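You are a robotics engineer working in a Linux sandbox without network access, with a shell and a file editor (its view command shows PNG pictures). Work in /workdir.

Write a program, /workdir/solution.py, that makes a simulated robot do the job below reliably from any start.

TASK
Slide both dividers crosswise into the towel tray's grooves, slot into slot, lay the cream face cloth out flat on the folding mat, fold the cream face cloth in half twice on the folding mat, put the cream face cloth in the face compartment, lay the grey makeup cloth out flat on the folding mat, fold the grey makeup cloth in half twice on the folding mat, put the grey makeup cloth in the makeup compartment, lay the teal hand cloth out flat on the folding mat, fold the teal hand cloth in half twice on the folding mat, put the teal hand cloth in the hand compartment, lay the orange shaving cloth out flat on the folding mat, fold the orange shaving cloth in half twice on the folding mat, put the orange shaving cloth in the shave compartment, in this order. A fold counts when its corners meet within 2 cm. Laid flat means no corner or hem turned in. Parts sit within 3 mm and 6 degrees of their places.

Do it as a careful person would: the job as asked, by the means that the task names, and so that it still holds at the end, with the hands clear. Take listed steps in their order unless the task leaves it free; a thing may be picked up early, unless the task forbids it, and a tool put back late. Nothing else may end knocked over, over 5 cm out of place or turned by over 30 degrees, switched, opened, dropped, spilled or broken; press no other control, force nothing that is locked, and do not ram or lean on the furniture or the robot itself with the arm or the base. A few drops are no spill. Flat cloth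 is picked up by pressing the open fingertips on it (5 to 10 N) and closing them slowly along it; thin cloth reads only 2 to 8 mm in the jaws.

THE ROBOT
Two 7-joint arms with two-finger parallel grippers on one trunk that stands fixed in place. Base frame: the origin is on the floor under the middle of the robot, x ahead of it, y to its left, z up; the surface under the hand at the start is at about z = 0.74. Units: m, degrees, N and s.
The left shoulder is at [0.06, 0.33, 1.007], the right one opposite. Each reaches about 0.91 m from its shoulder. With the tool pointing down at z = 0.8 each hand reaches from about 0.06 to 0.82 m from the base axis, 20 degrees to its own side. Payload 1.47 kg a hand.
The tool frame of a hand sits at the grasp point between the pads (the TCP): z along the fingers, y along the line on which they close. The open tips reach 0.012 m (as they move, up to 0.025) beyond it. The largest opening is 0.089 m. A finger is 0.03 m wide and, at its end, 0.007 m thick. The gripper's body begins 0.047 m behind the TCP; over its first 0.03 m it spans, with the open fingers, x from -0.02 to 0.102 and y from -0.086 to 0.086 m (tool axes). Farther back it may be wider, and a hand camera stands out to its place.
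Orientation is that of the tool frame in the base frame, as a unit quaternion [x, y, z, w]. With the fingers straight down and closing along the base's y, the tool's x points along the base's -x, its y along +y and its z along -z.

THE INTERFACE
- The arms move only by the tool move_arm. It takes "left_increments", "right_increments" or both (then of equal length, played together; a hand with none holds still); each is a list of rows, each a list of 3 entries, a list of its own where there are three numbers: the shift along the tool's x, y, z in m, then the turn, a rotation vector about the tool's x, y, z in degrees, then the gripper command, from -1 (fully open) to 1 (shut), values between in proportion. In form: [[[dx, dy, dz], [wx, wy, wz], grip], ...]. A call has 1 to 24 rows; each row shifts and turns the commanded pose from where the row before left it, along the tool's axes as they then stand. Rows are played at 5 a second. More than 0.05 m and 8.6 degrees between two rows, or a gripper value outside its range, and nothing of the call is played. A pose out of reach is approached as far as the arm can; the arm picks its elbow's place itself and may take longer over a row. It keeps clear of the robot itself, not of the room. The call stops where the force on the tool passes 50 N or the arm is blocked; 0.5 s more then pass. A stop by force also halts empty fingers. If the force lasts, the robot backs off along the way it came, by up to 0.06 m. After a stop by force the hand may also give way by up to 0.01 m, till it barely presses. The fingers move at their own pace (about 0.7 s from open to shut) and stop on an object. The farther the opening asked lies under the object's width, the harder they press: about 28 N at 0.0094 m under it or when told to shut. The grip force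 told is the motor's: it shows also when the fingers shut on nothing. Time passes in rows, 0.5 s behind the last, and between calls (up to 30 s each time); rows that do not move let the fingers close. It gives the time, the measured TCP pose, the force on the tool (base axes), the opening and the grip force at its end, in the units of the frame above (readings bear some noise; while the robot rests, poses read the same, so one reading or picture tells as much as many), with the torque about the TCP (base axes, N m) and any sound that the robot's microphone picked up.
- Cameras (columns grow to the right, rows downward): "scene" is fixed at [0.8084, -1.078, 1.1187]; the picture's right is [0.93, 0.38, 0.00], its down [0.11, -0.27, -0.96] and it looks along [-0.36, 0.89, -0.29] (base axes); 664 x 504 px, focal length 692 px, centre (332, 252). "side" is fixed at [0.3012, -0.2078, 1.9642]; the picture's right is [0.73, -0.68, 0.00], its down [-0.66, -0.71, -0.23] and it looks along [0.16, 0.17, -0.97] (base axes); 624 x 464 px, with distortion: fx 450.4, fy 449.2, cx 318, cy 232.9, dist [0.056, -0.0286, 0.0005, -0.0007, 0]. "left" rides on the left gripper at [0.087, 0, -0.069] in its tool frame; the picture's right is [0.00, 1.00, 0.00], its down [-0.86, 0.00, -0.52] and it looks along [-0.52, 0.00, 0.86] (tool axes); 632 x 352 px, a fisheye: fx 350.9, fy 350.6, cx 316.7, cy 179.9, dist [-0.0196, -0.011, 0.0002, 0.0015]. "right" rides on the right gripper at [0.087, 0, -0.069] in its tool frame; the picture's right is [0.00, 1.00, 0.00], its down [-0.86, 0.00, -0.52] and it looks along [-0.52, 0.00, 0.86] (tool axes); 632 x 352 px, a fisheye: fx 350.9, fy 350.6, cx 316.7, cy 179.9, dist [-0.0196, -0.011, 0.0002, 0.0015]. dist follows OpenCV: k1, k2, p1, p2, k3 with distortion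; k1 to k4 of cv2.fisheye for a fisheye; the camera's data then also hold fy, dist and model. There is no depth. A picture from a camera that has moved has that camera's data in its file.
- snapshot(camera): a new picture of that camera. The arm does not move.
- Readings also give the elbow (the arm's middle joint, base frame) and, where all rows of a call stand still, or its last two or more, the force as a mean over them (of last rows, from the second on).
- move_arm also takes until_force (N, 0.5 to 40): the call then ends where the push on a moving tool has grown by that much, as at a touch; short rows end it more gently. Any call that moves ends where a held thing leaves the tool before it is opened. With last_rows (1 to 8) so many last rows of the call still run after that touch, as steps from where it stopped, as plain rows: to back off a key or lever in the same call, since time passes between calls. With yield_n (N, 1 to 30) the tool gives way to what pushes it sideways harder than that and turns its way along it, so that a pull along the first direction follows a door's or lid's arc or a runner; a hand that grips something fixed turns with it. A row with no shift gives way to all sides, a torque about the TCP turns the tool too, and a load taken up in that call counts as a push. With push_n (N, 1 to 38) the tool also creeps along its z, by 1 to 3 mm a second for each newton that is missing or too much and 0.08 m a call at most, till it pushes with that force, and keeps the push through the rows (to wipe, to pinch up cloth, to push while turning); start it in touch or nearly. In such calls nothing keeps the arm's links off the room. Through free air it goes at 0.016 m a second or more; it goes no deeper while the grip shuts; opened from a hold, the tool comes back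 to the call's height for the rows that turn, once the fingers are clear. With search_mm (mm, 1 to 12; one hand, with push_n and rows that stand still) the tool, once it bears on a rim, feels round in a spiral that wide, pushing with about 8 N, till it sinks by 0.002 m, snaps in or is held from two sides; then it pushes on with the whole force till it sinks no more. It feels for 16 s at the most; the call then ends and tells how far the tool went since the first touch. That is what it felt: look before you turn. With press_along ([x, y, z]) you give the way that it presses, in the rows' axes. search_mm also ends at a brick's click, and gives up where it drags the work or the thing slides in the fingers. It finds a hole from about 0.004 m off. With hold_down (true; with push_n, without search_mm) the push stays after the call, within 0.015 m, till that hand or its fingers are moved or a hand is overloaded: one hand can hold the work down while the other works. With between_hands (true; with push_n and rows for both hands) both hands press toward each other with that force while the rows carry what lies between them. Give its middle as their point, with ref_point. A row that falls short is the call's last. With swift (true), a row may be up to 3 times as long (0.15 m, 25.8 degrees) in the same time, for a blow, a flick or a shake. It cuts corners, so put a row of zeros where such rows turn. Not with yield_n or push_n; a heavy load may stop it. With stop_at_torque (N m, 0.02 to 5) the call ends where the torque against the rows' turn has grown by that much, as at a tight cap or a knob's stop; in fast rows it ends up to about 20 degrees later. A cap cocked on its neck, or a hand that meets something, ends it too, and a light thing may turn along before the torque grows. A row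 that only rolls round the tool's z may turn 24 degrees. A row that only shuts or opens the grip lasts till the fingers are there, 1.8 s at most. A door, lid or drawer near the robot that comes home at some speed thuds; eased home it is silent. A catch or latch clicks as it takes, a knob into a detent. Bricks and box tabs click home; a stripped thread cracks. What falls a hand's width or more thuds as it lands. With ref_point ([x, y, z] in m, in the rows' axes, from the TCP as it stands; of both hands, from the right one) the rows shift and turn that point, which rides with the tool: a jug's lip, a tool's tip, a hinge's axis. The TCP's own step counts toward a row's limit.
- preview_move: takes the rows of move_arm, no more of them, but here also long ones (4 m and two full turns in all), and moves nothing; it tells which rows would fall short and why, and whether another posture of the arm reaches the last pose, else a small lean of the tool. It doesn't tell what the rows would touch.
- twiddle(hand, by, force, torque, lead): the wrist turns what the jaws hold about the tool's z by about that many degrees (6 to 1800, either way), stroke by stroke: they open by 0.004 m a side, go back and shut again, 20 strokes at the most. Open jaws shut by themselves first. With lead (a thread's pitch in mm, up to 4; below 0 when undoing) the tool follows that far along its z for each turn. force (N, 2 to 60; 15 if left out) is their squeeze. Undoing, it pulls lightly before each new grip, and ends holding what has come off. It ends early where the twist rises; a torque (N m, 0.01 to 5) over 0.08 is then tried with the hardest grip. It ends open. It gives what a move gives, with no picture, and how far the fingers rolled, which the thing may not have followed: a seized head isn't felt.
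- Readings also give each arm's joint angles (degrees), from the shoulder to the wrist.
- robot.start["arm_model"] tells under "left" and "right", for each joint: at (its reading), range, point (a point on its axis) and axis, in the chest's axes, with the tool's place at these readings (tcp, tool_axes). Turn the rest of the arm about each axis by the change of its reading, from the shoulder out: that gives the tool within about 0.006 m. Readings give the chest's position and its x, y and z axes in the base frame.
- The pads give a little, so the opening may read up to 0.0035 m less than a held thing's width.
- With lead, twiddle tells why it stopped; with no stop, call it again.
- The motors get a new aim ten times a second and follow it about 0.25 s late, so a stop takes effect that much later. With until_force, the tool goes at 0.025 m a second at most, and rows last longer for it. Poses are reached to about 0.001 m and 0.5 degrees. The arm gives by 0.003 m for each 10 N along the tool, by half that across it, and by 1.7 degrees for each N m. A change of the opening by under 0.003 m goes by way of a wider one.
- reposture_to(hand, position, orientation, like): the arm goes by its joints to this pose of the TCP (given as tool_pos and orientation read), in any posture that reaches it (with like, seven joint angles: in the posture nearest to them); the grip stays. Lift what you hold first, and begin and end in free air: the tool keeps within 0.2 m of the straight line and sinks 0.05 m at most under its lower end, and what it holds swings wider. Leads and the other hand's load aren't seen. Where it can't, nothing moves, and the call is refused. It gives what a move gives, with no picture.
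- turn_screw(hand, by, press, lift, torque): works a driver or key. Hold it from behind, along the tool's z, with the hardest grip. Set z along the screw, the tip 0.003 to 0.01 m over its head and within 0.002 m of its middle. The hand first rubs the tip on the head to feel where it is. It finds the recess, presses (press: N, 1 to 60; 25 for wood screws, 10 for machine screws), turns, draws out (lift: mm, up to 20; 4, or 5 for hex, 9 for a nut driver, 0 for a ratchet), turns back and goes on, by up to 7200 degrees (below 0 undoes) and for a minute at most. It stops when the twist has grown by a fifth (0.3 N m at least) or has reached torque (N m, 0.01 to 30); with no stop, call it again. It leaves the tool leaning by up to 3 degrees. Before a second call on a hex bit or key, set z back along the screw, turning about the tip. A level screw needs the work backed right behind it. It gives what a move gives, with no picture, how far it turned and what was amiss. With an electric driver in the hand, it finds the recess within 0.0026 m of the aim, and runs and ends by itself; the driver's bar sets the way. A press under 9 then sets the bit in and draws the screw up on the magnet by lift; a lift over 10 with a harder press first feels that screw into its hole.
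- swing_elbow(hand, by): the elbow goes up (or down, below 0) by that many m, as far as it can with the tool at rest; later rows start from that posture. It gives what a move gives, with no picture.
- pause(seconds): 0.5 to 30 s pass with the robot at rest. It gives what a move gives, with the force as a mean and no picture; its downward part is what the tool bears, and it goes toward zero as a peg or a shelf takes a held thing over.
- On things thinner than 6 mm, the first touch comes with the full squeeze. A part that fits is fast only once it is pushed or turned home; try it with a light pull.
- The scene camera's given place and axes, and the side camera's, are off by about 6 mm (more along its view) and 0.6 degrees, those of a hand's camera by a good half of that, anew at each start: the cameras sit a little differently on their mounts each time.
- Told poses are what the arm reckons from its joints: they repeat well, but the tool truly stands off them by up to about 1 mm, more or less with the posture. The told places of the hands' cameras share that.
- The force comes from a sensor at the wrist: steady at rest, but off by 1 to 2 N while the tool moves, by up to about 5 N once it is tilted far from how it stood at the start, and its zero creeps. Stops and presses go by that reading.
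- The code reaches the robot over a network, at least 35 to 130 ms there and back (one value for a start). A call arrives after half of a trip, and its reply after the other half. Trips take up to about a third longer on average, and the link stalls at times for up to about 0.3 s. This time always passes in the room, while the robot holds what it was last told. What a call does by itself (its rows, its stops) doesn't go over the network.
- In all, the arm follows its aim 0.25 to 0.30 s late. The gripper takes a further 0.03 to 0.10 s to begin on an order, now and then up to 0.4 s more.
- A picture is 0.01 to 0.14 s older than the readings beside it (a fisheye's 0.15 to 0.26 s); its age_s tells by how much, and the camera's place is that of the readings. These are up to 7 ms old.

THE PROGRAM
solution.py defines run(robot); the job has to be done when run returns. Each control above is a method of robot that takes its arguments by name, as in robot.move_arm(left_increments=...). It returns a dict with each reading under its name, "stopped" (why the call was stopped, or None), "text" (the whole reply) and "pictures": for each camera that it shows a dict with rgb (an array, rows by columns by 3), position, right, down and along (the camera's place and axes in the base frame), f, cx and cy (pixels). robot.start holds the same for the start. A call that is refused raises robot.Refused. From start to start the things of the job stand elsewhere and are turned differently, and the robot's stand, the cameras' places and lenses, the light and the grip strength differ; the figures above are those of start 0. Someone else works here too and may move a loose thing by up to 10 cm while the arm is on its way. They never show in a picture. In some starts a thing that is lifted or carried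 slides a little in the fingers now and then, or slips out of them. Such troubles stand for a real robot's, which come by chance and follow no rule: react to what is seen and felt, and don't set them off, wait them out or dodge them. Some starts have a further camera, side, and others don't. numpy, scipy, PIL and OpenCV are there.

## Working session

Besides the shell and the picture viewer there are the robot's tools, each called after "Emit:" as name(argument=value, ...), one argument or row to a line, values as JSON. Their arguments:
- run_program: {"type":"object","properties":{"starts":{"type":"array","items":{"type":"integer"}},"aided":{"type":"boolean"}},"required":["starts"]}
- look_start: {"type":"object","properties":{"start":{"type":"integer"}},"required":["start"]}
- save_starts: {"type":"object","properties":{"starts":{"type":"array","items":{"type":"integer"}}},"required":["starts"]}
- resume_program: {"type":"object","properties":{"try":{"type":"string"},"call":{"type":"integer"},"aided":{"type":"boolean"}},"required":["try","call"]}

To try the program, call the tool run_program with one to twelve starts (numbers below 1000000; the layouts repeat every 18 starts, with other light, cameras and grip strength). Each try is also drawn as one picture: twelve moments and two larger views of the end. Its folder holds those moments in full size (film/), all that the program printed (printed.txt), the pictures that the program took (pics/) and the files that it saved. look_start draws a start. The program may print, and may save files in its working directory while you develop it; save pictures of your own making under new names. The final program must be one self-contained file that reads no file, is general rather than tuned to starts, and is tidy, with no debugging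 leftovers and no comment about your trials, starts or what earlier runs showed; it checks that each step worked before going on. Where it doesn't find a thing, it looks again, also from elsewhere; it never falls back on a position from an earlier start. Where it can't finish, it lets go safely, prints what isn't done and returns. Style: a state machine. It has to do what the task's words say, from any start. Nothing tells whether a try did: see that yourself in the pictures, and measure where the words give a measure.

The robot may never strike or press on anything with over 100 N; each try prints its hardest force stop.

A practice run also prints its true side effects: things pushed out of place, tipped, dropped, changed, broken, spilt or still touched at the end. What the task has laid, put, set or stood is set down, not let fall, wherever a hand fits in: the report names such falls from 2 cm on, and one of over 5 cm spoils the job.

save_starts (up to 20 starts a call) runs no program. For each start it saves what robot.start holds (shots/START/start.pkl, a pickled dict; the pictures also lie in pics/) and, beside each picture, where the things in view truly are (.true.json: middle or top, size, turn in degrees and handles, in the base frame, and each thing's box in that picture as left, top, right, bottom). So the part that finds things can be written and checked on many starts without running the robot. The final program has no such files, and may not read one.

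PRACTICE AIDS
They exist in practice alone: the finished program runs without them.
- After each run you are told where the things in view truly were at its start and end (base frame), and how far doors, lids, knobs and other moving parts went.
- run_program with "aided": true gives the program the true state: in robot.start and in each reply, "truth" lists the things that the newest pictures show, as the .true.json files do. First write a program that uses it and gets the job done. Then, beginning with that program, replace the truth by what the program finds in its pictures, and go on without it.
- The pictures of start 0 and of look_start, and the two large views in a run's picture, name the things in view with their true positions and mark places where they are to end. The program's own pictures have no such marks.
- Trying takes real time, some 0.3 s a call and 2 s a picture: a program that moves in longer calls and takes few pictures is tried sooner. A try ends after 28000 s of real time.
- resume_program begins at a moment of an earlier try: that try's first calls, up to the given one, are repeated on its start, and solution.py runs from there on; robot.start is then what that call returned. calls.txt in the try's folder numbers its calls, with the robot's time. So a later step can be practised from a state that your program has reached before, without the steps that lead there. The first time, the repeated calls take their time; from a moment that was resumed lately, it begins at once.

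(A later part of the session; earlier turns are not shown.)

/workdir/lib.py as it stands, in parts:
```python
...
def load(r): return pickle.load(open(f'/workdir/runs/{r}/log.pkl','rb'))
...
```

```bash
cd /workdir; ls; ls src runs; cat src/a_head.py src/b_motion.py src/c_vision.py
```

```text
counter
lib.py
load.txt
mont.py
pics
pics.py
runs
shots
solution.py
src
start0
t1.py
t2.py
t3.py
tt.py
v
runs:
002_start0
003_start0
004_start0
004_start11
004_start2
004_start5
005_start0
006_start0
007_start0
008_start0
009_start0
010_start0
010_start10
010_start11
010_start3
010_start8
010_start9
011_start11

src:
a_head.py
b_motion.py
base0.py
c_vision.py
dev.py
kin.py
p1.py
p2.py
p3.py
p4.py
p5.py
p6.py
p7.py
"""Fits the two dividers into the towel tray, then lays out, folds and stows the four cloths."""
import cv2
import numpy as np
from scipy import ndimage, optimize
from scipy.spatial.transform import Rotation

HANDS = ("left", "right")
FULL_OPEN = 0.089


class Trouble(Exception):
    """A step that cannot be completed."""


def unit(v):
    v = np.asarray(v, float)
    return v / (np.linalg.norm(v) + 1e-12)


def heading(v):
    return float(np.degrees(np.arctan2(v[1], v[0])))


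def direction(degrees):
    return np.array([np.cos(np.radians(degrees)), np.sin(np.radians(degrees))])


def left_of(v):
    return np.array([-v[1], v[0]])


def wrap(degrees, period=360.0):
    return (degrees + period / 2) % period - period / 2


def distance(a, b):
    return float(np.linalg.norm(np.asarray(a) - np.asarray(b)))


def other(hand):
    return "right" if hand == "left" else "left"


# ---------------------------------------------------------------- motion

def pose(xy, z, az, width, lean=(0.0, 0.0)):
    """A hand's state: fingertip place, azimuth of its camera side, lean of the fingers (degrees toward x, y), opening."""
    return np.array([xy[0], xy[1], z, az, lean[0], lean[1], width], float)


def changed(p, xy=None, z=None, az=None, width=None, lean=None):
    return pose(p[:2] if xy is None else xy, p[2] if z is None else z, p[3] if az is None else az,
                p[6] if width is None else width, p[4:6] if lean is None else lean)


def rotation_of(p):
    return Rotation.from_rotvec([p[5], -p[4], 0], degrees=True) * Rotation.from_euler("xz", [180, p[3]], degrees=True)


def tip_reach(width):
    """How far the fingertips stand beyond the TCP; they swing on links of 55 mm."""
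    return np.sqrt(0.055 ** 2 - (width / 2 - 0.009) ** 2) - 0.030


def tcp_of(p):
    return p[:3] - rotation_of(p).apply([0, 0, tip_reach(p[6])])


def grip_command(width):
    return float(np.clip(1 - 2 * width / FULL_OPEN, -1, 1))


class Arm:
    """Kinematics of one arm."""

    def __init__(self, start, hand):
        model = start["arm_model"][hand]
        axes, origin = np.array(start["chest axes"]).T, np.array(start["chest position"])
        self.at, self.range = np.array(model["at"]), np.array(model["range"])
        self.points = np.array(model["point"]) @ axes.T + origin
        self.axes = np.array([unit(axes @ a) for a in model["axis"]])
        self.tcp = axes @ model["tcp"] + origin
        self.tool = Rotation.from_matrix(axes @ np.array(model["tool_axes"]).T).as_matrix()
        self.shoulder = self.points[0, :2]

    def forward(self, joints):
        turn, shift, points, axes = np.eye(3), np.zeros(3), [], []
        steps = Rotation.from_rotvec(self.axes * np.radians(joints - self.at)[:, None]).as_matrix()
        for point, axis, step in zip(self.points, self.axes, steps):
            points.append(turn @ point + shift)
            axes.append(turn @ axis)
            shift, turn = shift + turn @ (point - step @ point), turn @ step
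        return turn @ self.tcp + shift, turn @ self.tool, np.array(points), np.array(axes)

    def posture(self, p):
        """Joint angles that reach a pose with the elbow up and the wrist near the middle of its range."""
        goal = rotation_of(p).as_matrix()
        rest = np.array([self.outward(p[:2]) * self.axes[0, 2], 10, 0, 100, 0, 70, 0])
        joints = rest.copy()
        for i in range(60):
            tcp, tool, points, axes = self.forward(joints)
            error = np.r_[tcp_of(p) - tcp, 0.3 * Rotation.from_matrix(goal @ tool.T).as_rotvec()]
            jac = np.vstack([np.cross(axes, tcp - points).T, 0.3 * axes.T])
            inverse = jac.T @ np.linalg.inv(jac @ jac.T + 1e-4 * np.eye(6))
            step = np.degrees(inverse @ error)
            if i < 45:
                step += (np.eye(7) - inverse @ jac) @ ((rest - joints) * [0.1, 0.02, 0.2, 0.02, 0.05, 0.05, 0.02])
            step *= min(1.0, 15 / (np.abs(step).max() + 1e-9))
            joints = np.clip(joints + step, self.range[:, 0] + 5, self.range[:, 1] - 5)
        return joints

    def outward(self, xy):
        return heading(np.asarray(xy) - self.shoulder)

    def azimuth(self, xy, az, period=360.0):
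        """The azimuth equal to az (up to the period) that is nearest to the middle of the wrist's range."""
        return self.outward(xy) + wrap(az - self.outward(xy), period)


class Hands:
    """Moves both hands along straight legs between poses and keeps track of what was commanded."""

    def __init__(self, robot):
        self.robot, self.reading = robot, robot.start
        self.arms = {hand: Arm(robot.start, hand) for hand in HANDS}
        self.at = {}
        for hand in HANDS:
            self.resync(hand, 0.0 if self.width(hand) < 0.015 else self.width(hand))

    def width(self, hand):
        return self.reading[hand + "_grip_width"]

    def force(self, hand):
        return np.array(self.reading[hand + "_force"])

    def position(self, hand):
        return self.reading[hand + "_tool_pos"] + self.rotation(hand).apply([0, 0, tip_reach(self.width(hand))])

    def rotation(self, hand):
        return Rotation.from_quat(self.reading[hand + "_orientation"])

    def measured(self, hand):
        place, turn = self.position(hand), self.rotation(hand)
        fingers = turn.apply([0, 0, 1])
        lean = unit(fingers[:2]) * np.degrees(np.arctan2(np.linalg.norm(fingers[:2]), -fingers[2]))
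        upright = Rotation.from_rotvec([lean[1], -lean[0], 0], degrees=True).inv() * turn
        az = self.arms[hand].azimuth(place[:2], heading(upright.apply([1, 0, 0])))
        return pose(place, place[2], az, self.width(hand), lean)

    def resync(self, hand, width):
        self.at[hand] = changed(self.measured(hand), width=width)

    def reposture(self, hand, goal):
        self.reading = self.robot.reposture_to(
            hand=hand, position=tcp_of(goal).tolist(), orientation=rotation_of(goal).as_quat().tolist(),
            like=self.arms[hand].posture(goal).tolist())
        self.at[hand] = changed(goal, width=self.at[hand][6])

    def move(self, *legs, **options):
        """Each leg maps hands to poses; "step" is its pace in m a row and "rows" its least length.

        Returns whether the whole way was played."""
        used = [hand for hand in HANDS if any(hand in leg for leg in legs)]
        pace, turn_pace = (0.07, 20.0) if options.get("swift") else (0.046, 8.2)
        track = {hand: [self.at[hand]] for hand in used}
        for leg in legs:
            spans = {hand: leg.get(hand, track[hand][-1]) - track[hand][-1] for hand in used}
            count = int(np.ceil(max([leg.get("rows", 1)] + [max(
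                np.linalg.norm(s[:3]) / leg.get("step", pace),
                (np.linalg.norm(s[3:6]) + 0.3 * min(abs(s[3]), np.linalg.norm(s[4:6]))) / turn_pace)
                for s in spans.values()])))
            for hand in used:
                first = track[hand][-1]
                track[hand] += [first + spans[hand] * (k + 1) / count for k in range(count)]
        for begin in range(0, len(track[used[0]]) - 1, 24):
            if not self.play({hand: track[hand][begin:begin + 25] for hand in used}, options):
                return False
        return True

    def play(self, track, options):
        rows = {}
        for hand, poses in track.items():
            turns = [rotation_of(p) for p in poses]
            rows[hand + "_increments"] = [
                [ra.inv().apply(tcp_of(b) - tcp_of(a)).round(6).tolist(),
                 (ra.inv() * rb).as_rotvec(degrees=True).round(4).tolist(), grip_command(b[6])]
                for a, b, ra, rb in zip(poses, poses[1:], turns, turns[1:])]
        self.reading = self.robot.move_arm(**rows, **options)
        whole = not self.reading["stopped"] and not any("out of reach" in key for key in self.reading)
        for hand, poses in track.items():
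            self.at[hand] = poses[-1]
            if not whole:
                self.resync(hand, poses[-1][6])
            elif "push_n" in options:
                fingers = rotation_of(poses[-1]).apply([0, 0, 1])
                crept = (self.position(hand) - poses[-1][:3] - 0.0003 * self.force(hand)) @ fingers
                self.at[hand] = poses[-1] + np.r_[crept * fingers, 0, 0, 0, 0]
        return whole


# ---------------------------------------------------------------- cameras

class View:
    """A picture of a hand camera, with a correction of the camera's seat on its mount."""

    def __init__(self, picture, mount=np.zeros(6)):
        self.picture = picture
        self.rgb = picture["rgb"].astype(np.float32)
        axes = Rotation.from_matrix(np.column_stack([picture[k] for k in ("right", "down", "along")]))
        self.place = picture["position"] + axes.apply(mount[:3])
        self.axes = (axes * Rotation.from_rotvec(mount[3:])).as_matrix()
        self.focal = np.array([picture["f"], picture["fy"]])
        self.centre = np.array([picture["cx"], picture["cy"]])

    def bend(self, angle):
        return angle * np.polyval(np.r_[self.picture["dist"][::-1], 1], angle ** 2)

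    def pixels(self, points):
        local = (np.asarray(points) - self.place) @ self.axes
        radius = np.hypot(local[..., 0], local[..., 1]) + 1e-12
        angle = np.minimum(np.arctan2(radius, local[..., 2]), 1.4)
        return local[..., :2] * (self.bend(angle) / radius)[..., None] * self.focal + self.centre

    def rays(self, pixels):
        flat = (np.asarray(pixels) - self.centre) / self.focal
        bent = np.linalg.norm(flat, axis=-1) + 1e-12
        angle = bent
        for _ in range(8):
            angle = angle + bent - self.bend(angle)
        return np.concatenate([flat * (np.sin(angle) / bent)[..., None], np.cos(angle)[..., None]], -1) @ self.axes.T

    def on_plane(self, pixels, z):
        rays = self.rays(pixels)
        return self.place[:2] + rays[..., :2] * ((z - self.place[2]) / rays[..., 2])[..., None]

    def sample(self, points, image=None):
        """The picture's values at an array (rows, columns, 3) of points; NaN outside the picture."""
        where = self.pixels(points).astype(np.float32)
        return cv2.remap(self.rgb if image is None else image, where[..., 0], where[..., 1], cv2.INTER_LINEAR,
                         borderValue=(np.nan,) * 3)


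class Grid:
    """A level raster: rows run along x and columns along y."""

    def __init__(self, centre, half, z, cell=0.001):
        self.origin, self.cell, self.z = np.asarray(centre) - half, cell, z
        shape = np.round(2 * np.broadcast_to(half, 2) / cell).astype(int)
        self.xy = self.origin + np.stack(np.indices(shape), -1) * cell
        self.points = np.dstack([self.xy, np.full(shape, z)])

    def outline(self, mask):
        """The border of a mask's largest part, as points in counter-clockwise order."""
        contours = cv2.findContours(mask.astype(np.uint8), cv2.RETR_EXTERNAL, cv2.CHAIN_APPROX_NONE)[0]
        points = self.origin + max(contours, key=cv2.contourArea)[:, 0, ::-1] * self.cell
        return points if cv2.contourArea(points.astype(np.float32), True) > 0 else points[::-1]
```

```bash
cd /workdir; cat src/dev.py lib.py pics.py mont.py; for f in 3 4 5 6; do echo "#### p$f"; cat src/p$f.py; done
```

```text
import time, os, pickle, re
START = int(re.findall(r'start(\d+)', os.getcwd())[-1]) if 'start' in os.getcwd() else 0
class Spy:
    def __init__(s, robot):
        s.r = robot; s.start = robot.start; s.Refused = robot.Refused; s.log = [('start', {}, robot.start)]; s.t0 = time.time()
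        s.f = open('trace.txt', 'w'); s.T = {}; s.note(robot.start); s.now = robot.start.get('time', 0)
        if 'arm_model' not in s.start:
            s.start = dict(s.start); s.start.update(robot.pause(seconds=0.5)); s.start['arm_model'] = pickle.load(open('/workdir/shots/0/start.pkl', 'rb'))['arm_model']
    def note(s, r):
        for t in r.get('truth') or []: s.T[t['name']] = t
    def truth(s, name):
        for k, t in s.T.items():
            if name in k: return t
    def say(s, *a):
        print(*a, file=s.f, flush=True)
    def __getattr__(s, name):
        def f(**kw):
            t = time.time()
            try: r = getattr(s.r, name)(**kw)
            except s.r.Refused as e:
                s.say('REFUSED', name, e); raise
            s.log.append((name, kw, r)); s.note(r); s.now = r.get('time', s.now)
            hs = [h for h in ('left', 'right') if h + '_increments' in kw or kw.get('hand') == h]
            ex = {k: v for k, v in r.items() if not k.startswith(('left_', 'right_', 'chest')) and k not in ('stopped', 'text', 'time', 'truth', 'pictures', 'taken') and 'joints allow' not in k}
            s.say(f"#{len(s.log)-1} {name[:4]} t={s.now} w={time.time()-t:.0f}", *[f"{k[:1] if 'incr' in k else k}={len(v) if 'incr' in k else v}" for k, v in kw.items() if k not in ('position','orientation','like')],
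                  *[f"{h[0].upper()}{r[h+'_tool_pos']} F{r[h+'_force']} w{r[h+'_grip_width']} g{r[h+'_finger_force']}".replace(', ', ',') for h in hs if h+'_tool_pos' in r], (r.get('stopped') or '')[:90], ex or '')
            return r
        return f
    def dump(s):
        pickle.dump(s.log, open('log.pkl', 'wb')); print('wall', round(time.time() - s.t0), 'began', time.strftime('%H:%M:%S', time.gmtime(s.t0)))
import glob,pickle,json
exec(''.join(open(f).read() for f in sorted(glob.glob('/workdir/src/[a-z]_*.py'))))
from mont import mont
def truth(s):
    T={}
    for f in glob.glob(f'/workdir/shots/{s%18}/pics/*.true.json'):
        for t in json.load(open(f))['things']: T[t['name']]=t
    return T
def load(r): return pickle.load(open(f'/workdir/runs/{r}/log.pkl','rb'))
def u8(a): return np.nan_to_num(a).clip(0,255).astype(np.uint8)[...,::-1].copy()
np.set_printoptions(precision=3,suppress=True,linewidth=200)
import sys,pickle,cv2
from mont import mont
# pics.py run cols scale [indices]
L=pickle.load(open(f'runs/{sys.argv[1]}/log.pkl','rb'))
sel=set()
for a in sys.argv[4:]:
    if '-' in a: x,y=a.split('-'); sel|=set(range(int(x),int(y)+1))
    else: sel.add(int(a))
ims=[];lab=[]
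for i,(n,kw,r) in enumerate(L):
    if n=='snapshot' and (not sel or i in sel):
        for c,p in r['pictures'].items(): ims.append(p['rgb'][:352,:632,::-1]);lab.append(f'{i} {c}')
mont(ims,'v/a.png',int(sys.argv[2]),float(sys.argv[3]),lab)
import sys,cv2,numpy as np
def mont(files,out,cols=3,scale=1.0,labels=None):
    ims=[]
    for i,f in enumerate(files):
        im=cv2.imread(f) if isinstance(f,str) else f.copy()
        im=cv2.resize(im,None,fx=scale,fy=scale,interpolation=cv2.INTER_AREA if scale<1 else cv2.INTER_CUBIC)
        t=labels[i] if labels else (f[-28:] if isinstance(f,str) else str(i))
        cv2.putText(im,t,(3,14),0,0.45,(0,255,255),1)
        ims.append(im)
    h=max(i.shape[0] for i in ims);w=max(i.shape[1] for i in ims)
    rows=(len(ims)+cols-1)//cols
    M=np.zeros((rows*h,cols*w,3),np.uint8)
    for i,im in enumerate(ims):
        M[i//cols*h:i//cols*h+im.shape[0],i%cols*w:i%cols*w+im.shape[1]]=im
    cv2.imwrite(out,M)
if __name__=='__main__':
    mont(sys.argv[4:],sys.argv[1],int(sys.argv[2]),float(sys.argv[3]))
#### p3
def run(robot):
    S = Spy(robot)
    try: main(S)
    finally: S.dump()
ZM=0.743
def main(S):
    H=Hands(S); V=START%4
    W=[0.035,0.035,0.03,0.04][V]; NC=[6,4,8,6][V]
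    def corners(tag=''):
        t=S.truth('cream'); S.say('   TRUTH',tag,t['own_corners'],t['lies_open'],t['top_z']); return np.array(t['own_corners'])[:,:2], np.array(t['centre'][:2])
    def pinch(G,w=W,z=ZM):
        P={h:pose(xy,z+0.08,az,w) for h,(xy,az) in G.items()}
        H.move(P,dict({h:changed(p,z=z+0.031) for h,p in P.items()},step=0.025),swift=True)
        P={h:H.at[h] for h in G}
        H.move(dict(P,rows=3),dict({h:changed(p,az=p[3]+0.3*NC,width=0) for h,p in P.items()},rows=NC),dict({h:changed(p,width=0) for h,p in P.items()},rows=3),push_n=7)
    def release(hs,back,w=0.04):
        P={h:H.at[h] for h in hs}
        H.move(dict({h:changed(p,width=w,z=p[2]+0.002) for h,p in P.items()},rows=3),dict({h:changed(p,xy=p[:2]+back,z=p[2]+0.06,width=w) for h,p in P.items()},step=0.02))
    mat=np.array(S.truth('folding mat')['top'][:2])
    def look(tag):
        H.move(dict(left=pose(mat+[0,0.24],1.0,H.arms['left'].azimuth(mat,-90),0.089,(0,-15)),right=pose(mat+[0,-0.24],1.0,90,0.089,(0,15))),swift=True)
        S.snapshot(camera='left');S.snapshot(camera='right'); return corners(tag)
    H.reposture('left',pose([0.42,0.33],1.0,0,0.089)); H.reposture('right',pose(mat+[0,-0.3],1.0,90,0.089,(0,15)))
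    c,m=corners(); ia=int(np.argmax(np.linalg.norm(c-m,axis=1)-(c[:,0]<mat[0]-0.13)))
    d=unit(m-c[ia]); xy=c[ia]+0.03*d
    az=H.arms['left'].azimuth(xy,heading(d)+90,180)
    pinch({'left':(xy,az)}); S.snapshot(camera='left')
    p=H.at['left']; az2=H.arms['left'].azimuth(mat,az+wrap(-90-heading(d)),180); S.say('flip',abs(wrap(az2-az-wrap(-90-heading(d))))>90)
    H.move(dict(left=changed(p,z=1.0,xy=m)),dict(left=changed(p,xy=mat+[0,-0.12],z=1.12,az=az2)),swift=True); corners('hang'); S.snapshot(camera='scene')
    p=H.at['left']
    H.move(dict(left=changed(p,xy=mat+[0,0.17],z=ZM+0.035),step=0.04))
    S.snapshot(camera='right'); c,m=corners('kite')
    C=c[(ia+2)%4]; A=H.at['left'][:2]; u=unit(A-C); sg=1 if V<2 else -1
    e=direction(heading(u)+45*sg); n=direction(heading(u)-45*sg)
    Q=C+0.07*e+0.02*n
    pinch({'right':(Q,H.arms['right'].azimuth(Q,heading(u),180))}); S.snapshot(camera='right')
    span=np.hypot(0.25-0.02-0.021,0.25-0.07-0.021)-0.012
    def both(x,z,span,**k): return dict(left=changed(H.at['left'],xy=mat+[x,span/2],z=ZM+z,az=AZ['left']),right=changed(H.at['right'],xy=mat+[x,-span/2],z=ZM+z,az=AZ['right']),**k)
    AZ=dict(left=H.at['left'][3],right=90)
    H.move(both(0,0.15,span),both(-0.17,0.25,span)); corners('hang2'); S.snapshot(camera='scene')
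    H.move(both(0.06,0.05,span,step=0.035),both(0.10,0.035,span,step=0.035)); release(HANDS,[0.0,0])
    c,m=look('chord')
    ic=(ia+2)%4
    idd=min([(ia+1)%4,(ia+3)%4],key=lambda i:abs(distance(c[i],c[ic])-0.25))
    def edge(a,b,m,ins=0.02):
        if a[1]<b[1]: a,b=b,a
        e=unit(a-b); n=left_of(e); n=n*np.sign(n@(m-a))
        G={'left':(a-0.02*e+ins*n,heading(-e)),'right':(b+0.02*e+ins*n,heading(e))}
        pinch(G); return distance(G['left'][0],G['right'][0])
    AZ=dict(left=-90,right=90)
    span=edge(c[ic],c[idd],m); S.snapshot(camera='left')
    H.move(both(-0.05,0.18,span),both(-0.19,0.27,span)); corners('hang3'); S.snapshot(camera='scene')
    H.move(both(0.06,0.06,span,step=0.035),both(0.095,0.035,span,step=0.035)); S.snapshot(camera='left'); release(HANDS,[0.02,0])
    c,m=look('flat')
    o=np.argsort(c[:,0]); span=edge(c[o[0]],c[o[1]],m)
    v=c[o[2:]].mean(0)-c[o[:2]].mean(0); P=dict(H.at); u=unit(v); T=np.linalg.norm(v)-0.05
    H.move(*[{h:changed(p,xy=p[:2]+u*T*(1-np.cos(a))/2,z=p[2]+0.085*np.sin(a)+0.012*a/np.pi) for h,p in P.items()} for a in np.linspace(0,np.pi,13)[1:]])
    S.snapshot(camera='left'); corners('held'); release(HANDS,0.02*u)
    c,m=look('fold1')
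    o=np.argsort(-c[:,1]); a=c[o[:2]].mean(0); b=c[o[2:]].mean(0); u2=unit(b-a); xy=a-u*0.06+u2*0.024
    pinch({'left':(xy,H.arms['left'].azimuth(xy,heading(u2)+90,180))},w=0.04,z=ZM+0.003)
    p=H.at['left']; T=distance(a,b)-0.055
    H.move(*[{'left':changed(p,xy=p[:2]+u2*T*(1-np.cos(a))/2,z=p[2]+0.085*np.sin(a)+0.018*a/np.pi)} for a in np.linspace(0,np.pi,13)[1:]])
    S.snapshot(camera='left'); corners('held'); release(['left'],0.02*u2)
    c,m=look('fold2')
#### p4
def run(robot):
    S = Spy(robot)
    try: main(S)
    finally: S.dump()
ZM=0.743
def main(S):
    V=int(open('/workdir/counter').read()); open('/workdir/counter','w').write(str(V+1))
    H=Hands(S)
    W,INS,LEAN=[(0.025,0.010,30),(0.025,0.010,0),(0.03,0.004,30),(0.035,0.018,30)][V]
    print(V,W,INS,LEAN)
    def corners(tag=''):
        t=S.truth('cream'); print('   TRUTH',tag,t['own_corners'],t['lies_open'],t['top_z'],H.width('left'),H.width('right')); return np.array(t['own_corners'])[:,:2], np.array(t['centre'][:2])
    def pinch(G,w=W,z=ZM):
        P={h:pose(xy,z+0.06,az,w) for h,(xy,az) in G.items()}
        H.move(P,dict({h:changed(p,z=z+0.008) for h,p in P.items()},step=0.025),swift=True)
        P={h:H.at[h] for h in G}
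        H.move(dict(P,rows=3),dict({h:changed(p,az=p[3]+1.5,width=0) for h,p in P.items()},rows=5),dict({h:changed(p,width=0) for h,p in P.items()},rows=3),push_n=7)
    mat=np.array([0.415,0.05])
    def look(tag):
        H.move(dict(left=pose(mat+[0,0.125],ZM+0.325,90,0.089,(0,8)),right=pose(mat+[0,-0.125],ZM+0.325,-90,0.089,(0,-8))),swift=True)
        S.snapshot(camera='left');S.snapshot(camera='right'); return corners(tag)
    H.move(dict(left=changed(H.at['left'],az=90),right=changed(H.at['right'],az=-90)),swift=True)
    c,m=look('flat')
    def fold(G,u,T,zend,z=ZM,w=W):
        pinch(G,w,z); corners('pinched'); P={h:H.at[h] for h in G}
        hh=T/2*0.85
        H.move(*[dict({h:changed(p,xy=p[:2]+u*T*a,z=p[2]+b,lean=-u*LEAN*a) for h,p in P.items()},step=0.025) for a,b in [(0.4,hh),(0.6,hh),(1,zend)]])
        S.snapshot(camera='left'); corners('held'); P={h:H.at[h] for h in G}
        H.move(dict({h:changed(p,width=0.02,z=p[2]+0.004) for h,p in P.items()},rows=2),dict({h:changed(p,xy=p[:2]+0.035*u,z=p[2]+0.008,width=0.02) for h,p in P.items()},step=0.01),dict({h:changed(p,xy=p[:2]+0.04*u,z=p[2]+0.06,width=0.02) for h,p in P.items()},step=0.03))
    o=np.argsort(-c[:,0]); a,b=c[o[0]],c[o[1]]
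    if a[1]<b[1]: a,b=b,a
    e=unit(a-b); v=c[o[2:]].mean(0)-c[o[:2]].mean(0); u=unit(v)
    fold({'left':(a-0.025*e+INS*u,heading(e)),'right':(b+0.025*e+INS*u,heading(-e))},u,np.linalg.norm(v)-2*INS-W/2,0.008)
    c,m=look('fold1')
    o=np.argsort(c[:,1]); a=c[o[:2]].mean(0); b=c[o[2:]].mean(0); u2=unit(b-a); xy=a-u*0.055+u2*(INS+0.003)
    H.move(dict(right=changed(H.at['right'],xy=mat+[0,-0.35])),swift=True)
    fold({'left':(xy,H.arms['left'].azimuth(xy,heading(u2)+90,180))},u2,distance(a,b)-2*INS-0.006-W/2,0.014,z=ZM+0.003,w=W+0.005)
    c,m=look('fold2')
#### p5
def run(robot):
    S = Spy(robot)
    try: main(S)
    finally: S.dump()
ZM=0.743
def main(S):
    V=int(open('/workdir/counter').read()); open('/workdir/counter','w').write(str(V+1))
    H=Hands(S)
    # inner pad depth, outer pad offset, height step, fixed-inner share
    VAR,F=[(dict(left=(0.04,0.008,0.005,1),right=(0.028,0.008,0.007,1)),7),(dict(left=(0.07,-0.015,0.0,0),right=(0.05,0.008,0.0,1)),20)][V]
    def corners(tag=''):
        t=S.truth('cream'); print('   TRUTH',tag,t['own_corners'],t['lies_open'],t['top_z'],H.width('left'),H.width('right')); return np.array(t['own_corners'])[:,:2], np.array(t['centre'][:2])
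    def snap(): S.snapshot(camera='left');S.snapshot(camera='right')
    E=dict(left=(np.array([0.335,0.178]),np.array([0,-1.]),-180),right=(np.array([0.335,-0.077]),np.array([0,1.]),180))
    def at(h,f,dz=0):
        e,u,az=E[h]; a,o,st,k=VAR[h]; w0=a+o; w=w0*f; ww=max(w,0.012)
        th=np.arcsin(st/(ww+0.007))
        return pose(e+u*((a-w0/2)*(1-k)+k*(a-ww/2)),ZM+(st/2 if st else 0.004)+dz,az,w,u*np.degrees(th))
    H.move({h:changed(H.at[h],az=0) for h in HANDS},{h:changed(H.at[h],xy=H.at[h][:2]-E[h][1]*0.06,az=E[h][2]/3) for h in HANDS},{h:changed(H.at[h],xy=H.at[h][:2]-E[h][1]*0.06,az=E[h][2]) for h in HANDS},{h:at(h,1,0.06) for h in HANDS},dict({h:at(h,1,0.004) for h in HANDS},step=0.02),swift=True)
    H.move(dict({h:H.at[h] for h in HANDS},rows=5),push_n=F); snap()
    for fs in ([0.9,0.8,0.7,0.6,0.5],[0.4,0.3,0.15,0,0,0,0]):
        off={h:H.at[h][2]-at(h,fs[0]+0.1)[2] for h in HANDS}
        H.move(*[{h:at(h,f,off[h]) for h in HANDS} for f in fs],push_n=F); snap(); corners()
    H.move({h:changed(H.at[h],z=ZM+0.07,xy=H.at[h][:2]+0.01*E[h][1]) for h in HANDS}); snap(); corners('up')
#### p6
def run(robot):
    S = Spy(robot)
    try: main(S)
    finally: S.dump()
ZM=0.743
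def main(S):
    H=Hands(S)
    mat=np.array(S.truth('folding mat')['top'][:2]); tray=mat+[0.065,-0.39]
    def snap(*hs):
        for h in hs: S.snapshot(camera=h)
    def R(*a,**k): return dict(right=pose(*a),**k)
    H.reposture('right',pose([0.50,-0.33],1.17,0,0.089,(28,0))); H.reposture('left',pose([0.50,0.25],1.17,0,0.089,(28,0)))
    snap(*HANDS)
    H.move(dict(left=pose(mat+[0,0.125],ZM+0.335,90,0.089,(0,8)),right=pose(mat+[0,-0.125],ZM+0.335,-90,0.089,(0,-8))),dict(left=pose(mat+[0,0.125],ZM+0.335,90,0.089,(0,8)),rows=2),swift=True); snap(*HANDS)
    H.move(dict(left=pose(mat+[0,0.05],ZM+0.15,90,0.089,(0,8))))
    for az in (-90,0,90,180):
        d=direction(az); H.move(R(tray-0.02*d,1.03,az,0.089,d*25),R(tray-0.02*d,1.03,az,0.089,d*25,rows=2),swift=True); snap('right')
    snap('left')
    H.move(R(tray+[0.17,0],0.83,180,0.089,(0,0)),swift=True); snap('right')
    H.move(R(tray+[0.18,0],0.795,180,0.089,(0,0))); snap('right')
    H.move(R(tray+[0.18,0],0.9,180,0.089,(0,0)))
    H.move(dict(left=pose(tray+[0,0.27],0.9,90,0.089,(0,-25))),swift=True)
    for k,name in enumerate(('short','long')):
        c=np.array(S.truth(name)['centre'][:2])
        r=distance(c,H.arms['right'].shoulder); ln=np.array([np.degrees(max(0,r-0.712)/0.26),0])
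        H.move(R(c+[0,0.04],0.98,-90,0.089,ln*2+[10,-22]),R(c+[0,0.04],0.98,-90,0.089,ln*2+[10,-22],rows=2),swift=True); snap('right')
        off=0.025*k; g=c+[0,off]
        H.move(R(g,0.83,-90,0.03,ln),swift=True); snap('right')
        H.move(R(g,0.768,-90,0.03,ln,step=0.005),until_force=5); snap('right')
        H.move(dict(right=changed(H.at['right'],width=0),rows=2))
        H.move(R(g,0.80,-90,0,ln,step=0.01),R(g,0.86,-90,0,ln)); snap('right')
        az=-90+90*k; d=direction(az); n=left_of(d); t=tray-off*d
        H.move(R(t,0.86,az,0),R(t,0.815,az,0),R(t,0.815,az,0,rows=2)); snap(*HANDS); S.say('TRUTH',S.truth(name))
        offs=[(3,0),(0,4),(0,2.5),(1.5,0),(0,1.5),(0,0)] if START%2 else [(0,10),(0,-3),(-2,0),(0,-2),(-1,0),(0,-1),(0,0)]
        for a,b in offs:
            q=t+(a*d+b*n)/1000
            H.move(dict(right=changed(H.at['right'],z=0.812),step=0.01),R(q,0.812,az,0,rows=2))
            H.move(R(q,0.765,az,0,step=0.003),until_force=5)
            S.say('OFF',name,a,b,(H.position('right')[:2]-t).round(4),H.position('right')[2].round(4),H.force('right'),H.reading['right_ft_torque'],S.truth(name)['centre'],S.truth(name)['tilt'],S.truth(name)['yaw'])
        snap(*HANDS)
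        H.move(dict(right=changed(H.at['right'],width=0.03),rows=2),dict(right=changed(H.at['right'],width=0.03,z=0.88)))
    H.move(R(tray-[0.02,0],1.03,0,0.089,(25,0)),R(tray-[0.02,0],1.03,0,0.089,(25,0),rows=2),swift=True); snap(*HANDS)
```

```bash
cd /workdir; python pics.py 010_start3 3 0.8 3 4 6 7 10 12 14 16 25; python - <<'E'
import pickle
L=pickle.load(open('runs/010_start3/log.pkl','rb'))
print([(i,list(r['pictures'])) for i,(n,k,r) in enumerate(L) if n=='snapshot'])
print(L[4][2]['truth'])
E
```

```text
[(3, ['left']), (4, ['right']), (6, ['left']), (7, ['right']), (10, ['right']), (12, ['right']), (14, ['right']), (16, ['right']), (17, ['left']), (19, ['right']), (21, ['right']), (25, ['right']), (27, ['right']), (29, ['right']), (32, ['right']), (34, ['left']), (35, ['right']), (48, ['left']), (49, ['right']), (52, ['right']), (54, ['right']), (56, ['right']), (59, ['right']), (61, ['left']), (62, ['right']), (75, ['left']), (76, ['right']), (79, ['left']), (80, ['right'])]
[{'name': 'short tray divider', 'centre': [0.645, -0.42, 0.766], 'size': [0.334, 0.005, 0.045], 'yaw': -90.0, 'tilt': 0, 'foot_top_z': [0.744, 0.789]}, {'name': 'long tray divider', 'centre': [0.685, -0.42, 0.766], 'size': [0.354, 0.005, 0.045], 'yaw': -90.0, 'tilt': 0, 'foot_top_z': [0.744, 0.789]}, {'name': 'cream face cloth', 'centre': [0.333, 0.323, 0.76], 'corners': [[0.421, 0.357, 0.756], [0.292, 0.444, 0.748], [0.231, 0.276, 0.767], [0.418, 0.27, 0.743]], 'top_z': 0.795, 'own_corners': [[0.261, 0.267, 0.743], [0.354, 0.254, 0.744], [0.418, 0.27, 0.743], [0.292, 0.444, 0.748]], 'lies_open': 0.37}, {'name': 'folding mat', 'top': [0.365, 0.0, 0.743], 'size': [0.368, 0.298], 'yaw': -90.0}, {'name': 'face compartment', 'top': [0.339, -0.305, 0.745], 'size': [0.164, 0.174], 'yaw': -90.0},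 {'name': 'grey makeup cloth', 'centre': [0.664, 0.337, 0.76], 'corners': [[0.717, 0.422, 0.743], [0.633, 0.42, 0.762], [0.546, 0.297, 0.748], [0.708, 0.24, 0.76]], 'top_z': 0.797, 'own_corners': [[0.716, 0.264, 0.743], [0.734, 0.365, 0.744], [0.717, 0.422, 0.743], [0.546, 0.297, 0.748]], 'lies_open': 0.36}, {'name': 'makeup compartment', 'top': [0.339, -0.476, 0.745], 'size': [0.164, 0.174], 'yaw': -90.0}, {'name': 'teal hand cloth', 'centre': [0.641, 0.128, 0.759], 'corners': [[0.723, 0.044, 0.746], [0.686, 0.219, 0.769], [0.509, 0.09, 0.747], [0.529, 0.062, 0.763]], 'top_z': 0.788, 'own_corners': [[0.639, 0.209, 0.75], [0.695, 0.124, 0.743], [0.509, 0.09, 0.747], [0.723, 0.044, 0.746]], 'lies_open': 0.37}, {'name': 'hand compartment', 'top': [0.52, -0.305, 0.745], 'size': [0.164, 0.174], 'yaw': -90.0}, {'name': 'orange shaving cloth', 'centre': [0.596, -0.111, 0.759], 'corners': [[0.722, -0.068, 0.749], [0.548, -0.012, 0.771], [0.55, -0.201, 0.745], [0.634, -0.198, 0.761]], 'top_z': 0.791, 'own_corners': [[0.535, -0.031, 0.743], [0.551, -0.126, 0.743], [0.55, -0.201, 0.745], [0.722, -0.068, 0.749]], 'lies_open': 0.39}, {'name': 'shave compartment', 'top': [0.52, -0.476, 0.745], 'size': [0.164, 0.174], 'yaw': -90.0}, {'name': 'bamboo towel tray', 'centre': [0.43, -0.39, 0.76], 'size': [0.352, 0.372, 0.04], 'yaw': -90.0, 'tilt': 0, 'foot_top_z': [0.74, 0.78]}]
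```

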